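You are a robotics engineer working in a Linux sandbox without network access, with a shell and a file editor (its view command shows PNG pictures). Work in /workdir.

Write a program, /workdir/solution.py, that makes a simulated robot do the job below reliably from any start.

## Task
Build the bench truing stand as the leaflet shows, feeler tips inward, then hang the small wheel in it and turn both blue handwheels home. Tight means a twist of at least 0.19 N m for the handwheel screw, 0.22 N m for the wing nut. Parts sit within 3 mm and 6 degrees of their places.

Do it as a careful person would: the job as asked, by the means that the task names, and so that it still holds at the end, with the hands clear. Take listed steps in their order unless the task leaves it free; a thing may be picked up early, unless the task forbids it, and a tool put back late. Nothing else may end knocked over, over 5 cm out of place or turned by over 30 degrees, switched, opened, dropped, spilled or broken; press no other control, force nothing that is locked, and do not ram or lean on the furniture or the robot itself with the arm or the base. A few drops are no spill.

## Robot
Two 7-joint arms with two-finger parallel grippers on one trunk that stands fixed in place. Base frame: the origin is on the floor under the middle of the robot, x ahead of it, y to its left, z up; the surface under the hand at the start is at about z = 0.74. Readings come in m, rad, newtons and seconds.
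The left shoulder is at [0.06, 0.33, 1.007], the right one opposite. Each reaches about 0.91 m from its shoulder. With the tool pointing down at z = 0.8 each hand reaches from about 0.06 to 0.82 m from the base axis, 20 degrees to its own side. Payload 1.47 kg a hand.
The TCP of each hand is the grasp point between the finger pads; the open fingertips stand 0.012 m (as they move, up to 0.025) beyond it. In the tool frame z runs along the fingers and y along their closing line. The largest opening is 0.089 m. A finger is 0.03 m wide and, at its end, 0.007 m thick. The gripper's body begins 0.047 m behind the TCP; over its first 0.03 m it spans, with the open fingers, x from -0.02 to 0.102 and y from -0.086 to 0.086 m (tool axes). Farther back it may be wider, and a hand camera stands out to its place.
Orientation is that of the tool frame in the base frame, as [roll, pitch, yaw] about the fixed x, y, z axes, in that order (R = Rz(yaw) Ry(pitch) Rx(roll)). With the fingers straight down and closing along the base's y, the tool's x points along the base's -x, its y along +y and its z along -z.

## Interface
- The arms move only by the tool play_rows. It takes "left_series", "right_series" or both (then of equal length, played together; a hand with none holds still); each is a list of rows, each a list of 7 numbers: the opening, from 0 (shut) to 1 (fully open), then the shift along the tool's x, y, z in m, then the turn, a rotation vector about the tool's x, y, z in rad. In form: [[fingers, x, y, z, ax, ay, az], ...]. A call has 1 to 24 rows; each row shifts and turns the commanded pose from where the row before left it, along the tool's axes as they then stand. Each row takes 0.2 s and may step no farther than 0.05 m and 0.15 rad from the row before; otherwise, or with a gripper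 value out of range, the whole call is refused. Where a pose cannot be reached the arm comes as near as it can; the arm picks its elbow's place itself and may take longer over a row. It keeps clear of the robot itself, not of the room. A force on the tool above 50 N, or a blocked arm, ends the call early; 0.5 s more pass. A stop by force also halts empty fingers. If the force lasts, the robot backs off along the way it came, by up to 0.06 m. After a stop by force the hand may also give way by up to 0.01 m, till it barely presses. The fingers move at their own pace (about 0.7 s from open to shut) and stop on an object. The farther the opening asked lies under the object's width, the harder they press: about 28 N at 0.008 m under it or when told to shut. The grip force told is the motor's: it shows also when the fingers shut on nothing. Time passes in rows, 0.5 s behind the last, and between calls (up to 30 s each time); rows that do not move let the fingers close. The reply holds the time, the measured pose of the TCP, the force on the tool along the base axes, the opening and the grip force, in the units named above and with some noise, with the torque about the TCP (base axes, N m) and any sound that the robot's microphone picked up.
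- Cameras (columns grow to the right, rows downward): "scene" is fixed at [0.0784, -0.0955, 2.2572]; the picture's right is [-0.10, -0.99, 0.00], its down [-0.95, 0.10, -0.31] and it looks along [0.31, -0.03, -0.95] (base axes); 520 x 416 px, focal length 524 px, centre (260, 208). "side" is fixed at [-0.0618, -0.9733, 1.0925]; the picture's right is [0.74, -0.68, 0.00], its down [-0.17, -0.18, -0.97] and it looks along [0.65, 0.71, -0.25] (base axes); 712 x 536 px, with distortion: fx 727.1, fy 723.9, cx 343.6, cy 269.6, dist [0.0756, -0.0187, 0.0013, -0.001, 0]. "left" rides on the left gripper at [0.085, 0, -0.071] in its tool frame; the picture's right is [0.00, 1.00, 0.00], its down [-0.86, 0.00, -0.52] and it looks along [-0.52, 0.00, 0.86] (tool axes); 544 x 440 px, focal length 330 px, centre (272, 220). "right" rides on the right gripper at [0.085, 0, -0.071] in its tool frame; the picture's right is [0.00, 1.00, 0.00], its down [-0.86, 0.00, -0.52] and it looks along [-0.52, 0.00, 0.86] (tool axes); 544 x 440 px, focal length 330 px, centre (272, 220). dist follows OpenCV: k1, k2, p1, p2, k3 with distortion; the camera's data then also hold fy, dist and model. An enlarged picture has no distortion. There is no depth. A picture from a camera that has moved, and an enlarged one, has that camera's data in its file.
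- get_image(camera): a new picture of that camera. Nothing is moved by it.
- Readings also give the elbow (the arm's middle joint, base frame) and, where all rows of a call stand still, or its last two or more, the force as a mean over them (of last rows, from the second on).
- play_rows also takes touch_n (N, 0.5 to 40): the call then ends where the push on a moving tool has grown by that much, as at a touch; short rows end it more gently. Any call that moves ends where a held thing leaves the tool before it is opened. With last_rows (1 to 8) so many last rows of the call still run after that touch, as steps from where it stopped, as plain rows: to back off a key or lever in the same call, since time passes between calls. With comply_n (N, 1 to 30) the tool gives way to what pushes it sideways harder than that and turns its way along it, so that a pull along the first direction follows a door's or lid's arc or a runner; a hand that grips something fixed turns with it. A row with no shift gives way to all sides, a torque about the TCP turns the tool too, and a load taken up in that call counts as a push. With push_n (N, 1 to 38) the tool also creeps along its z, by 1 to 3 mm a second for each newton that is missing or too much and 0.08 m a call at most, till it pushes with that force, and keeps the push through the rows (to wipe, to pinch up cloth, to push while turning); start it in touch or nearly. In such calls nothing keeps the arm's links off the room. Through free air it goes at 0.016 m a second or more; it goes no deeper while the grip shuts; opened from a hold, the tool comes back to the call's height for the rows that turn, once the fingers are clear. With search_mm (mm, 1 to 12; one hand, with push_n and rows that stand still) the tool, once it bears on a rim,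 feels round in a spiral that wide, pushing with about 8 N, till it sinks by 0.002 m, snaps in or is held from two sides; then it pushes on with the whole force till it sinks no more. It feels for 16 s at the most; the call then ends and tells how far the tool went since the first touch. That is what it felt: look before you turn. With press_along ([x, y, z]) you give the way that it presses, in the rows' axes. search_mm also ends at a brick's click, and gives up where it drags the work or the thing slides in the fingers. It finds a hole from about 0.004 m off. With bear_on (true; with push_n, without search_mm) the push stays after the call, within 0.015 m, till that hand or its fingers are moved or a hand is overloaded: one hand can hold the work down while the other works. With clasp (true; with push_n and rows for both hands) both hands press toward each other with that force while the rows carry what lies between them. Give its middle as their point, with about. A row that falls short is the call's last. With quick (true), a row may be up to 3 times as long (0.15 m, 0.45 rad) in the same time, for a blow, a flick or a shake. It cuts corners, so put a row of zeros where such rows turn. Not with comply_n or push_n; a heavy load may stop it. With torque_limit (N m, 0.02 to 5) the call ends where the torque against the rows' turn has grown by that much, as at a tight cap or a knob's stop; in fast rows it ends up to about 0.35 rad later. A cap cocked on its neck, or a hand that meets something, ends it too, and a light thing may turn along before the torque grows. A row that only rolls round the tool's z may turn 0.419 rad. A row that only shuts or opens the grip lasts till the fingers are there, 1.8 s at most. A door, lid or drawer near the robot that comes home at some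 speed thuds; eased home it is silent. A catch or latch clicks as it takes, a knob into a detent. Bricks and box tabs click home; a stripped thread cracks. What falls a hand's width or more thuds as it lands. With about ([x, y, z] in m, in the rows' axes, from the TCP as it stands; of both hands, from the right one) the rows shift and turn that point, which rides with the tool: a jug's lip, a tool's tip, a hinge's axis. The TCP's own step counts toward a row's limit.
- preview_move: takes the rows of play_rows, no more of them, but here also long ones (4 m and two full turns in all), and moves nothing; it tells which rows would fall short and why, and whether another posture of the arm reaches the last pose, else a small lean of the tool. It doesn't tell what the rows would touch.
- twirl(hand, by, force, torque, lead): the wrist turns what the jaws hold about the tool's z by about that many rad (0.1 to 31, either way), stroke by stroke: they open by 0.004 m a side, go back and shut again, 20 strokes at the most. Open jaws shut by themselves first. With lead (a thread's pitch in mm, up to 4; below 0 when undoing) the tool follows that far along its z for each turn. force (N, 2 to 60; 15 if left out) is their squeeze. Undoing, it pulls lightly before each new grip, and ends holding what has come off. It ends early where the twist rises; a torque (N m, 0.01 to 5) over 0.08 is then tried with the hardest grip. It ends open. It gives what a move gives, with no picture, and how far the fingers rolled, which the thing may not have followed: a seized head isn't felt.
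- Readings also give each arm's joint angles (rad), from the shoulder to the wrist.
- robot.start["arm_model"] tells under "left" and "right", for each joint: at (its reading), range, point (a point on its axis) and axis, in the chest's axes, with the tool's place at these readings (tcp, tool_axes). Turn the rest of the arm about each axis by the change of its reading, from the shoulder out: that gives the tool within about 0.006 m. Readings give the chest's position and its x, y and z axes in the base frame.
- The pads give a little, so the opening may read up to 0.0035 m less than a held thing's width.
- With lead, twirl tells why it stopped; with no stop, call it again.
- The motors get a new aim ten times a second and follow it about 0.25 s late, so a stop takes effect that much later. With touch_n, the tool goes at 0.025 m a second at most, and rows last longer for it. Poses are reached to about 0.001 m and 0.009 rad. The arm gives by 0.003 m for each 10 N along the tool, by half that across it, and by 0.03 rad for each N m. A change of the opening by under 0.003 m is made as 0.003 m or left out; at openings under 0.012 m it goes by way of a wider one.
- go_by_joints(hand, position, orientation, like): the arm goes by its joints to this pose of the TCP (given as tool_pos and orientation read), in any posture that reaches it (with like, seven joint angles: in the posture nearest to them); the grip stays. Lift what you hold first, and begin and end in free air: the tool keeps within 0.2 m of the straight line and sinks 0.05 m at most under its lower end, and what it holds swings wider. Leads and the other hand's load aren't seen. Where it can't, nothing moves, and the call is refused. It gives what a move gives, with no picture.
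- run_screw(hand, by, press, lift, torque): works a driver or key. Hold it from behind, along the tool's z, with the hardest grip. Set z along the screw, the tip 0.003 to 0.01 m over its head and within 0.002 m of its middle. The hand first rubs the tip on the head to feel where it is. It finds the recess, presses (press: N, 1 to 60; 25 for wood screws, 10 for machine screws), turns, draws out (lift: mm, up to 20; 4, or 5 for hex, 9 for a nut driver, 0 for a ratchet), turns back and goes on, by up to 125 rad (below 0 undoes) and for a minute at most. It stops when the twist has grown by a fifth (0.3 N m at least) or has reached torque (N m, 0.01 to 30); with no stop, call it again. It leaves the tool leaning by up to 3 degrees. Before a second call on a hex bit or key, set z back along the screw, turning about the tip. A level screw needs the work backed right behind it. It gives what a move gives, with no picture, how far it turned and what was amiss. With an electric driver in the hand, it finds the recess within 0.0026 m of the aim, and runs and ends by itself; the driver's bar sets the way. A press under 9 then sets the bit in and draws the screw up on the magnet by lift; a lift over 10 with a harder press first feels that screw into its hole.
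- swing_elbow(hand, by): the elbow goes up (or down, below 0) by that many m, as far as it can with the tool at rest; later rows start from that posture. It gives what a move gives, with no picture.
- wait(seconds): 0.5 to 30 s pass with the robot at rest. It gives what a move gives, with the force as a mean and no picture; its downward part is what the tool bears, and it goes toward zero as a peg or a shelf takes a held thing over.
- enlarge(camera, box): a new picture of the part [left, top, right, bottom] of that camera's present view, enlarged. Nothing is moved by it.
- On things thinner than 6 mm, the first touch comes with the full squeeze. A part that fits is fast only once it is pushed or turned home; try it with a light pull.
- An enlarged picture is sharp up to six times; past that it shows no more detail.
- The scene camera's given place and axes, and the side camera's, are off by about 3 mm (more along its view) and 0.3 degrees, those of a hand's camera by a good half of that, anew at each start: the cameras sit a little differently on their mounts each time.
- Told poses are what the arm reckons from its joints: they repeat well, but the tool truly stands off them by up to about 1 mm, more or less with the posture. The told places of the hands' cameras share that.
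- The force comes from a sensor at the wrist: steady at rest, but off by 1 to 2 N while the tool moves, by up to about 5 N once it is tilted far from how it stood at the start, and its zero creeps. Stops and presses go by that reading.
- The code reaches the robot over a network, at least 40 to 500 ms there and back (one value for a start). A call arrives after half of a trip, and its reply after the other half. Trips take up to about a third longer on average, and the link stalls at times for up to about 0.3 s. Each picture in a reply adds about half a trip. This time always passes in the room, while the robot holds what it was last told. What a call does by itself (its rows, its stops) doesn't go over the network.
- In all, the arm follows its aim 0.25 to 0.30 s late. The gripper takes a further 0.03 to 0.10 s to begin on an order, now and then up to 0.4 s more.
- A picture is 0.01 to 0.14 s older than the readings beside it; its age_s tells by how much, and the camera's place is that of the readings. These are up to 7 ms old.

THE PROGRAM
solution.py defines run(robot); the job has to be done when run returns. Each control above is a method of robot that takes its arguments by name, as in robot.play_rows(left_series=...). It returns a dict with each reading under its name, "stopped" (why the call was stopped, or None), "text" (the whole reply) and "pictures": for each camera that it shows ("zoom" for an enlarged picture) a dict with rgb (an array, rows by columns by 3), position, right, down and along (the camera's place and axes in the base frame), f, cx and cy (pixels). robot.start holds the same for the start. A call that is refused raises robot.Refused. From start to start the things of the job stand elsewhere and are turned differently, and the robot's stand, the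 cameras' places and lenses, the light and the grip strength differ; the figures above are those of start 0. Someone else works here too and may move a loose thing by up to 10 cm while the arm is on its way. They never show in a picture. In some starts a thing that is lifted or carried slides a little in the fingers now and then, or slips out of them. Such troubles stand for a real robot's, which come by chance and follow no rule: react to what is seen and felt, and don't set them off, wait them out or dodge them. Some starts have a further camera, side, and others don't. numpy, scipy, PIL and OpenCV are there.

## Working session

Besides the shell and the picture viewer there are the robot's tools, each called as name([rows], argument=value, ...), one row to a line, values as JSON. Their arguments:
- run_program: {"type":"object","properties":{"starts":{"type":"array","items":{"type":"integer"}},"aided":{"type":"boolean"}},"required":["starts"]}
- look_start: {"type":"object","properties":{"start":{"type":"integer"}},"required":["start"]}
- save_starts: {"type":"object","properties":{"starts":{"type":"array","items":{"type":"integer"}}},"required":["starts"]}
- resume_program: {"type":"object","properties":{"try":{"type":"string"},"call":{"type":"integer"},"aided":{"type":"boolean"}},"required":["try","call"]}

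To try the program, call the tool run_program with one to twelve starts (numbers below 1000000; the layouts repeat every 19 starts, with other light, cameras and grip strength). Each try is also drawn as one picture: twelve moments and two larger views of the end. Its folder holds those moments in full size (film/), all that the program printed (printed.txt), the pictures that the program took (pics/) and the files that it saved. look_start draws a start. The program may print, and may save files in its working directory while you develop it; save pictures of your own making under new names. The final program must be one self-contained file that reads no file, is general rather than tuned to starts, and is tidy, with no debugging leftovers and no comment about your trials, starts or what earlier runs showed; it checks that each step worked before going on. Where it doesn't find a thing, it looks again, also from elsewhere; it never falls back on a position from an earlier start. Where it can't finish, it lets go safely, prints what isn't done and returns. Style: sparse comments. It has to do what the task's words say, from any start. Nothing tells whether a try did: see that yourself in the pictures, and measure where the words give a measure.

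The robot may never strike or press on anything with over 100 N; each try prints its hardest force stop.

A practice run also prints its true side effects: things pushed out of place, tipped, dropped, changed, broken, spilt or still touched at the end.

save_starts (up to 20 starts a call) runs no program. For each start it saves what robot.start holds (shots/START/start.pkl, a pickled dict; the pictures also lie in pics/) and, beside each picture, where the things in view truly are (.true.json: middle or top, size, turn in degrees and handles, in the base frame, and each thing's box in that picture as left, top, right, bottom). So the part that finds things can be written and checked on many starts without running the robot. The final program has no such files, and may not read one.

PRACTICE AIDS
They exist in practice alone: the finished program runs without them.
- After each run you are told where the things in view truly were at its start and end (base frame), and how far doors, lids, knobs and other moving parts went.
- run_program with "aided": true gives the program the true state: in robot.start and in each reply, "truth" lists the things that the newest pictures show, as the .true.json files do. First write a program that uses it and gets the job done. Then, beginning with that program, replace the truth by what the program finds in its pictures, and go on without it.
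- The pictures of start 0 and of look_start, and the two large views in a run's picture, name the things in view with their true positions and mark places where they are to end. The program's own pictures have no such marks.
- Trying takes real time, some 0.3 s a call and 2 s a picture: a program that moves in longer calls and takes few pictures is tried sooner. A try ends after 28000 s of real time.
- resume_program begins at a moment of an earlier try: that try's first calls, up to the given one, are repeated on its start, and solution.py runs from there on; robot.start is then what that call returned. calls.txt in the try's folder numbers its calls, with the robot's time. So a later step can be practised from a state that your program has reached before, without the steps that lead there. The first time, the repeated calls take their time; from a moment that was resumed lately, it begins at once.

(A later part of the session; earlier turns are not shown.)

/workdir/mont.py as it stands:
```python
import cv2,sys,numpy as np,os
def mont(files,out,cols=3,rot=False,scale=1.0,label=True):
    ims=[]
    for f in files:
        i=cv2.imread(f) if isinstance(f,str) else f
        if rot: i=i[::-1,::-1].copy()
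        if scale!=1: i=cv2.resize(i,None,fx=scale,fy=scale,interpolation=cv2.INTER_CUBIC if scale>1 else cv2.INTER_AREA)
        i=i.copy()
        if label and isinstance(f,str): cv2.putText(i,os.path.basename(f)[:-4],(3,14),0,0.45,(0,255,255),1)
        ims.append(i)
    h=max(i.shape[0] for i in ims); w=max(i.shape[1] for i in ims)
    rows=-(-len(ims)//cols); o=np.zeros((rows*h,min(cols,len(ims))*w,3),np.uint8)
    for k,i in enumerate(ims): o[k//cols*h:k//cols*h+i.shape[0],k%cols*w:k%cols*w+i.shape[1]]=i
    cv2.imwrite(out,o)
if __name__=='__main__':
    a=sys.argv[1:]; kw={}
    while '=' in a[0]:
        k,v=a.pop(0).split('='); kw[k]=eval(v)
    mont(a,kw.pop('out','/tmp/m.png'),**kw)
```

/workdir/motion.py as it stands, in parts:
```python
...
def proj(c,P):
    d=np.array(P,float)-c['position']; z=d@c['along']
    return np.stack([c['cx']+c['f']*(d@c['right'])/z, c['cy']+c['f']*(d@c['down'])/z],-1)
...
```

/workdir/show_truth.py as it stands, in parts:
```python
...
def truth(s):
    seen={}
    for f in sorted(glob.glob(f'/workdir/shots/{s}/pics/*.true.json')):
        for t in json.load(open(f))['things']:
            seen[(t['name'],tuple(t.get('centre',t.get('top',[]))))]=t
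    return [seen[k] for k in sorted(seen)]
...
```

View /tmp/m.png

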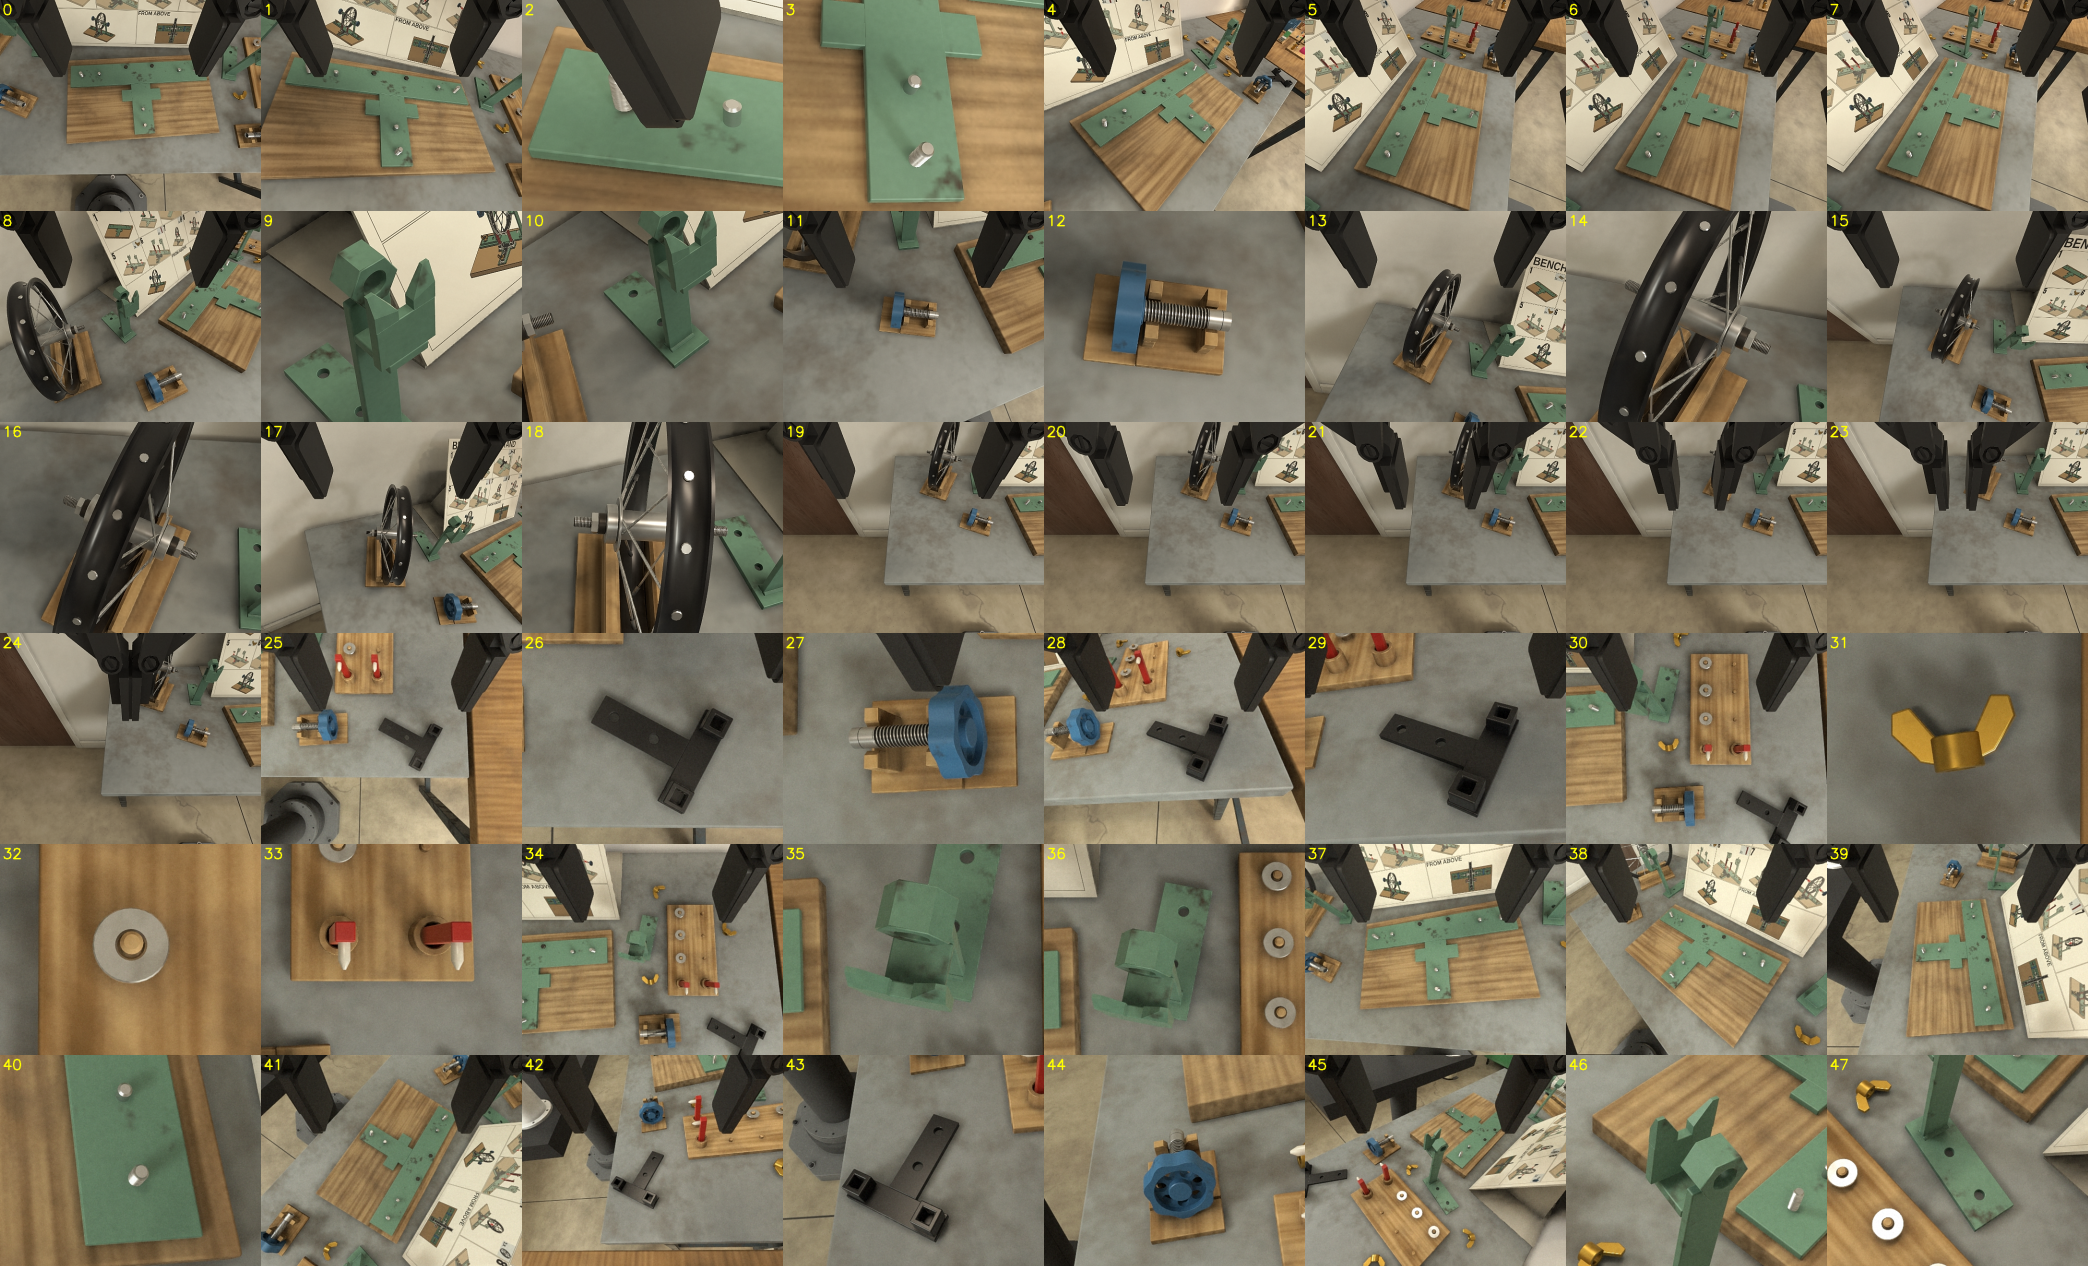

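```bash
cd /workdir; mkdir -p src dev; cat > dev/rect.py <<'E'
import sys; sys.path.insert(0,'/workdir')
import numpy as np, cv2, pickle, json, glob
from mont import mont
def load_pic(f):
    c=json.load(open(f[:-4]+'.json')); c={k:(np.array(v) if isinstance(v,list) else v) for k,v in c.items()}
    c['rgb']=cv2.imread(f)[:,:,::-1].copy(); return c
def proj(c,P):
    d=np.array(P,float)-c['position']; z=d@c['along']
    return np.stack([c['cx']+c['f']*(d@c['right'])/z, c['cy']+c['f']*(d@c['down'])/z],-1)
def rect(c,o,u,v,ur,vr,s=4,step=10,gamma=1.0):
    """plane through o with axes u,v; ranges in mm; s px per mm"""
    U,V=np.meshgrid(np.arange(ur[0]*s,ur[1]*s)/s,np.arange(vr[1]*s,vr[0]*s,-1)/s)
    P=np.array(o)+1e-3*(U[...,None]*np.array(u)+V[...,None]*np.array(v))
    q=proj(c,P).astype(np.float32)-0.5
    im=cv2.remap(c['rgb'][:,:,::-1],q[...,0],q[...,1],cv2.INTER_CUBIC)
    im=(255*(im/255.)**gamma).astype(np.uint8)
    g=im.copy()
    for a in range(-(-ur[0]//step)*step,ur[1],step):
        x=int((a-ur[0])*s); cv2.line(g,(x,0),(x,g.shape[0]),(255,255,255),1)
    for a in range(-(-vr[0]//step)*step,vr[1],step):
        y=int((vr[1]-a)*s); cv2.line(g,(0,y),(g.shape[1],y),(255,255,255),1)
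    im=cv2.addWeighted(im,.75,g,.25,0)
    k=step*(1 if step*s>=35 else 2)
    for a in range(-(-ur[0]//k)*k,ur[1],k): cv2.putText(im,str(a),(int((a-ur[0])*s)-8,12),0,.4,(0,255,255),1)
    for a in range(-(-vr[0]//k)*k,vr[1],k): cv2.putText(im,str(a),(0,int((vr[1]-a)*s)+4),0,.4,(0,255,255),1)
    return im
def ax(d): d=np.radians(d); return np.array([np.cos(d),np.sin(d),0])
Z=np.array([0,0,1.])
L=[c for h,rd,c in pickle.load(open('/workdir/runs/005_start0/log.pkl','rb'))]
E
cat > /tmp/a.py <<'E'
import sys; sys.path.insert(0,'/workdir/dev')
from rect import *
a=rect(L[37],[.55,-.122,.765],ax(-86),ax(4),(-200,200),(-120,120),s=4)
b=rect(L[26],[.433,-.578,.746],ax(152),ax(242),(-60,60),(-65,65),s=5,gamma=.5)
c=rect(L[26],[.433,-.578,.762],ax(152),ax(242),(-60,60),(-65,65),s=5,gamma=.5)
d=rect(L[31],[.556,-.398,.748],ax(99),ax(189),(-25,25),(-20,20),s=8,step=5)
top=np.zeros((650,1600,3),np.uint8); top[:,:600]=b; top[:,600:1200]=c; top[:320,1200:]=d
e=rect(L[32],[.605,-.467,.760],ax(0),ax(90),(-25,25),(-20,20),s=8,step=5); top[325:645,1200:]=e
cv2.imwrite('/tmp/m.png',np.vstack([a,top]))
E
python3 /tmp/a.py
```

```text
(no output)
```

View /tmp/m.png

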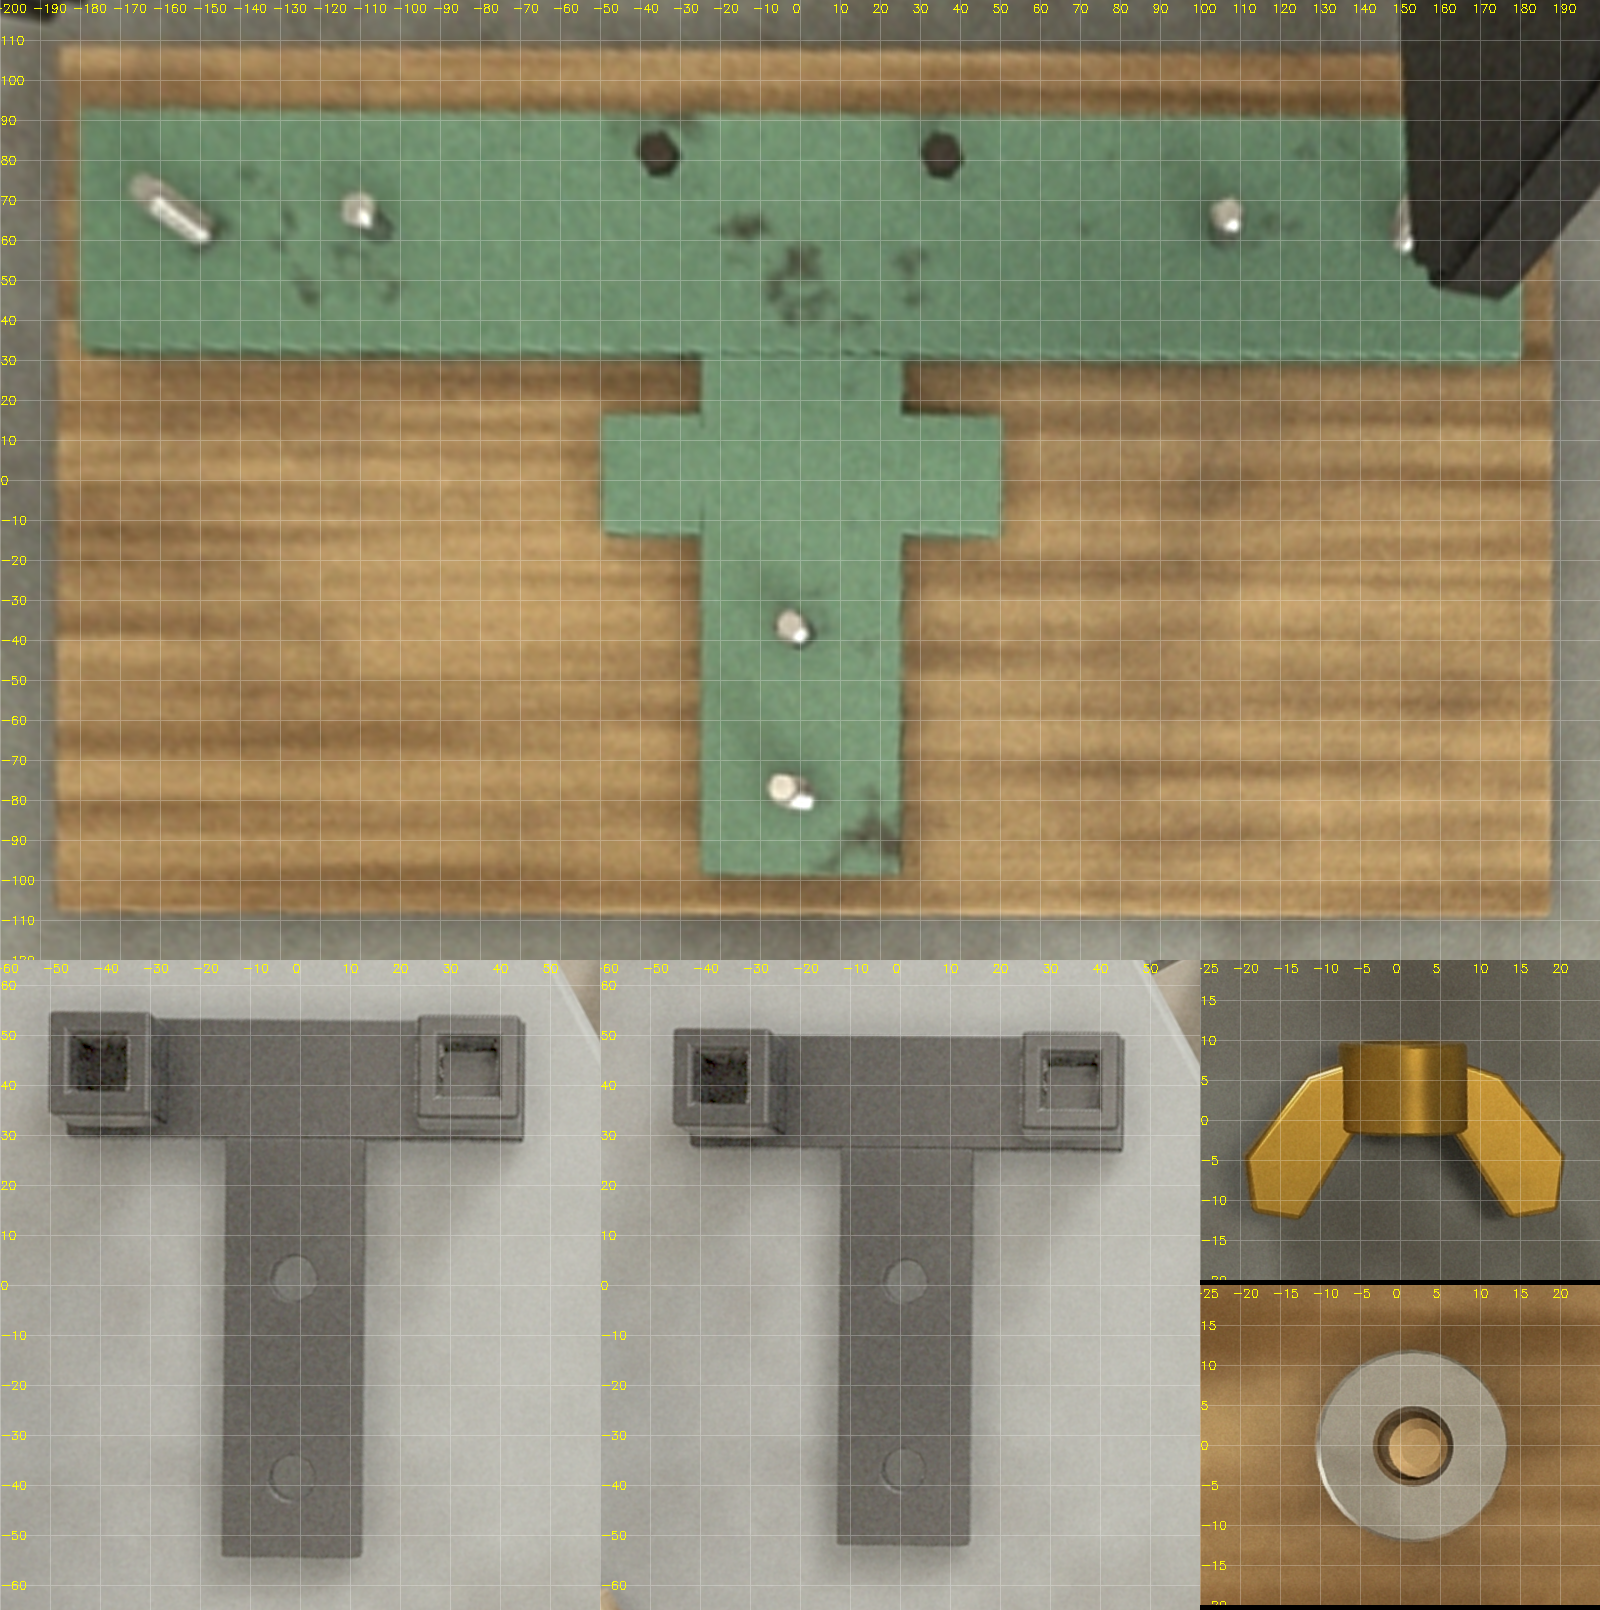

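```bash
cd /workdir; cat > /tmp/a.py <<'E'
import sys; sys.path.insert(0,'/workdir/dev')
from rect import *
P=lambda n:load_pic(glob.glob(f'runs/004_start0/pics/{n:03d}_*.png')[0])
o=np.array([.65,-.384,.74]); u=ax(-11); v=ax(79)
ims=[rect(P(21),o-.013*v,u,Z,(-75,-5),(110,180),s=8,step=5,gamma=.8),
rect(P(22),o+.006*Z,u,v,(-60,70),(-35,35),s=5,step=5,gamma=.8)]
o2=np.array([.713,.159,.74]); u2=ax(-5); v2=ax(85)
ims+=[rect(P(29),o2-.0625*u2,-v2,Z,(-35,35),(110,180),s=8,step=5,gamma=.8),
rect(P(29),o2-.040*u2,-v2,Z,(-35,35),(110,180),s=8,step=5,gamma=.8),
rect(L[12],[.532,.197,.773],ax(75),ax(165),(-42,42),(-35,35),s=7,step=5,gamma=.8),
rect(L[44],np.array([.448,-.412,.773])+.0345*ax(-79),ax(11),Z,(-35,35),(-35,35),s=8,step=5,gamma=.8),
rect(P(23),[.541,-.528,.75],ax(0),Z,(-25,25),(0,75),s=7,step=5,gamma=.8),
rect(L[18],[.72,.303,.858],ax(67),ax(157),(-65,65),(-40,40),s=5,step=5,gamma=.8),
rect(L[16],[.72,.303,.858],ax(67),ax(157),(-65,65),(-40,40),s=5,step=5,gamma=.8),
]
mont(ims,'/tmp/m.png',cols=3)
E
python3 /tmp/a.py
```

```text
(no output)
```

View /tmp/m.png

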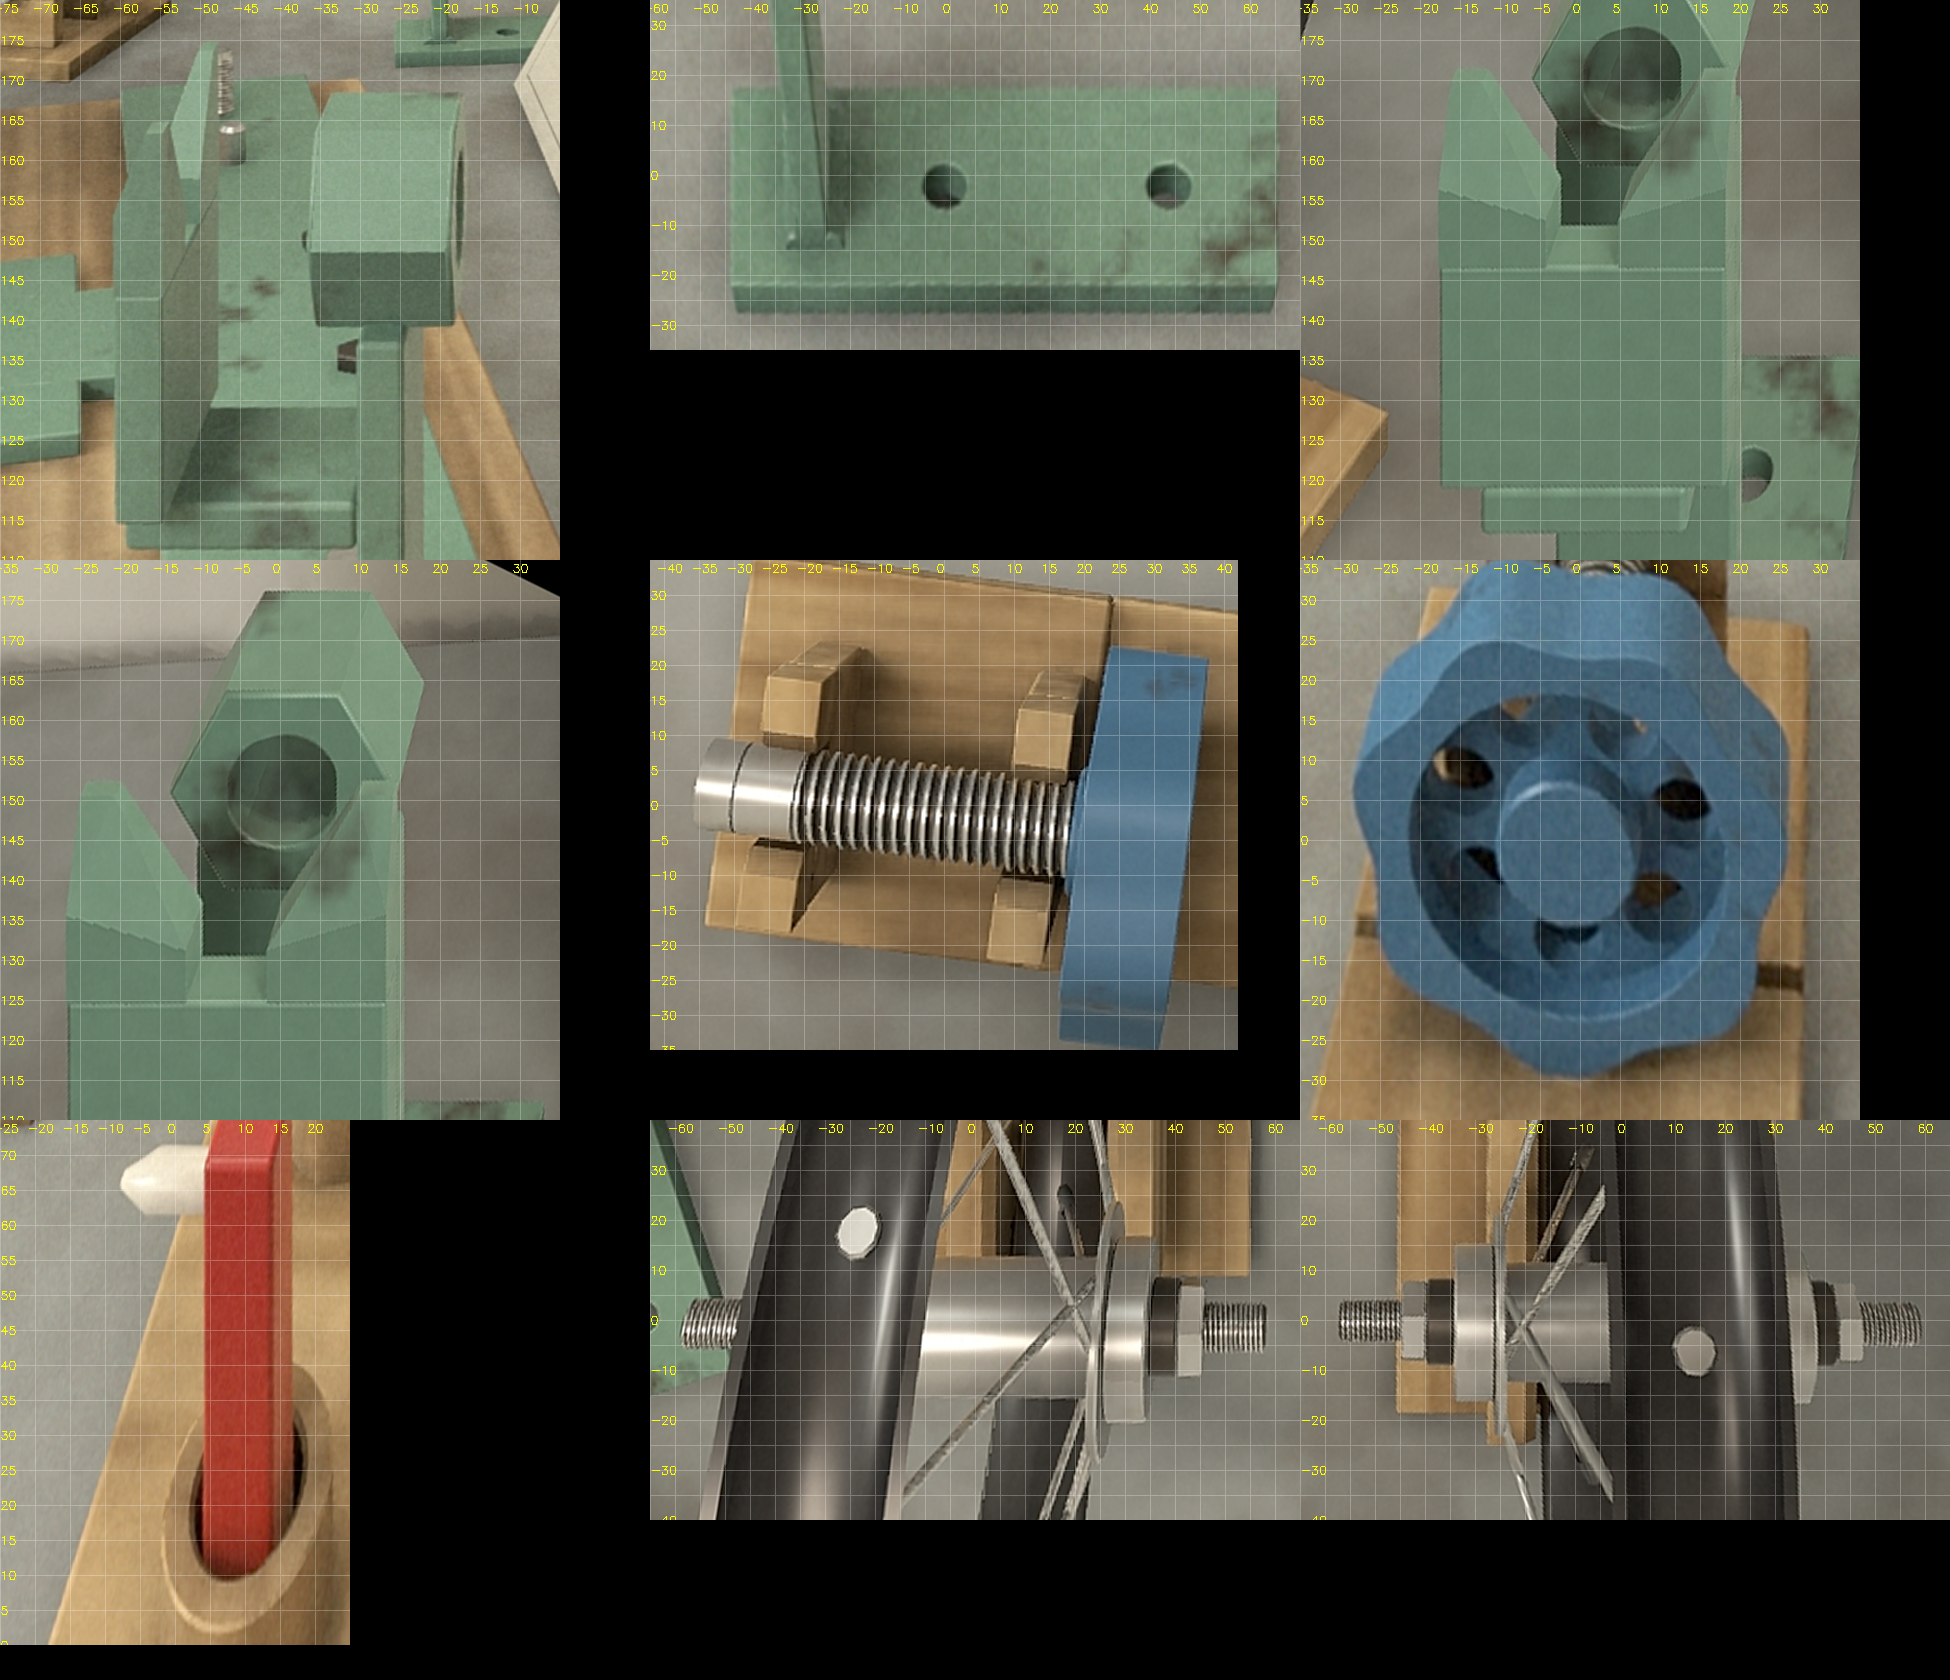

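```bash
cd /workdir; cat > /tmp/a.py <<'E'
import sys; sys.path.insert(0,'/workdir/dev')
from rect import *
ims=[]
for i in (19,21,22,24):
    im=L[i]['rgb'][200:,100:444,::-1] if i>19 else L[i]['rgb'][200:,0:344,::-1]
    ims.append((255*(im/255.)**.5).astype(np.uint8))
mont(ims,'/tmp/m.png',cols=2,scale=2.5)
E
python3 /tmp/a.py; python3 - <<'E'
import cv2
from mont import mont
a=cv2.imread('/workdir/shots/0/pics/000_side.png')[0:190,250:480]
b=cv2.imread('/workdir/shots/13/pics/000_side.png')[0:220,160:600]
c=cv2.imread('/workdir/shots/8/pics/000_side.png')[0:240,220:540]
mont([(255*(i/255.)**.6).astype('uint8') for i in (a,b)],'/tmp/m2.png',scale=2.4)
E
```

```text
(no output)
```

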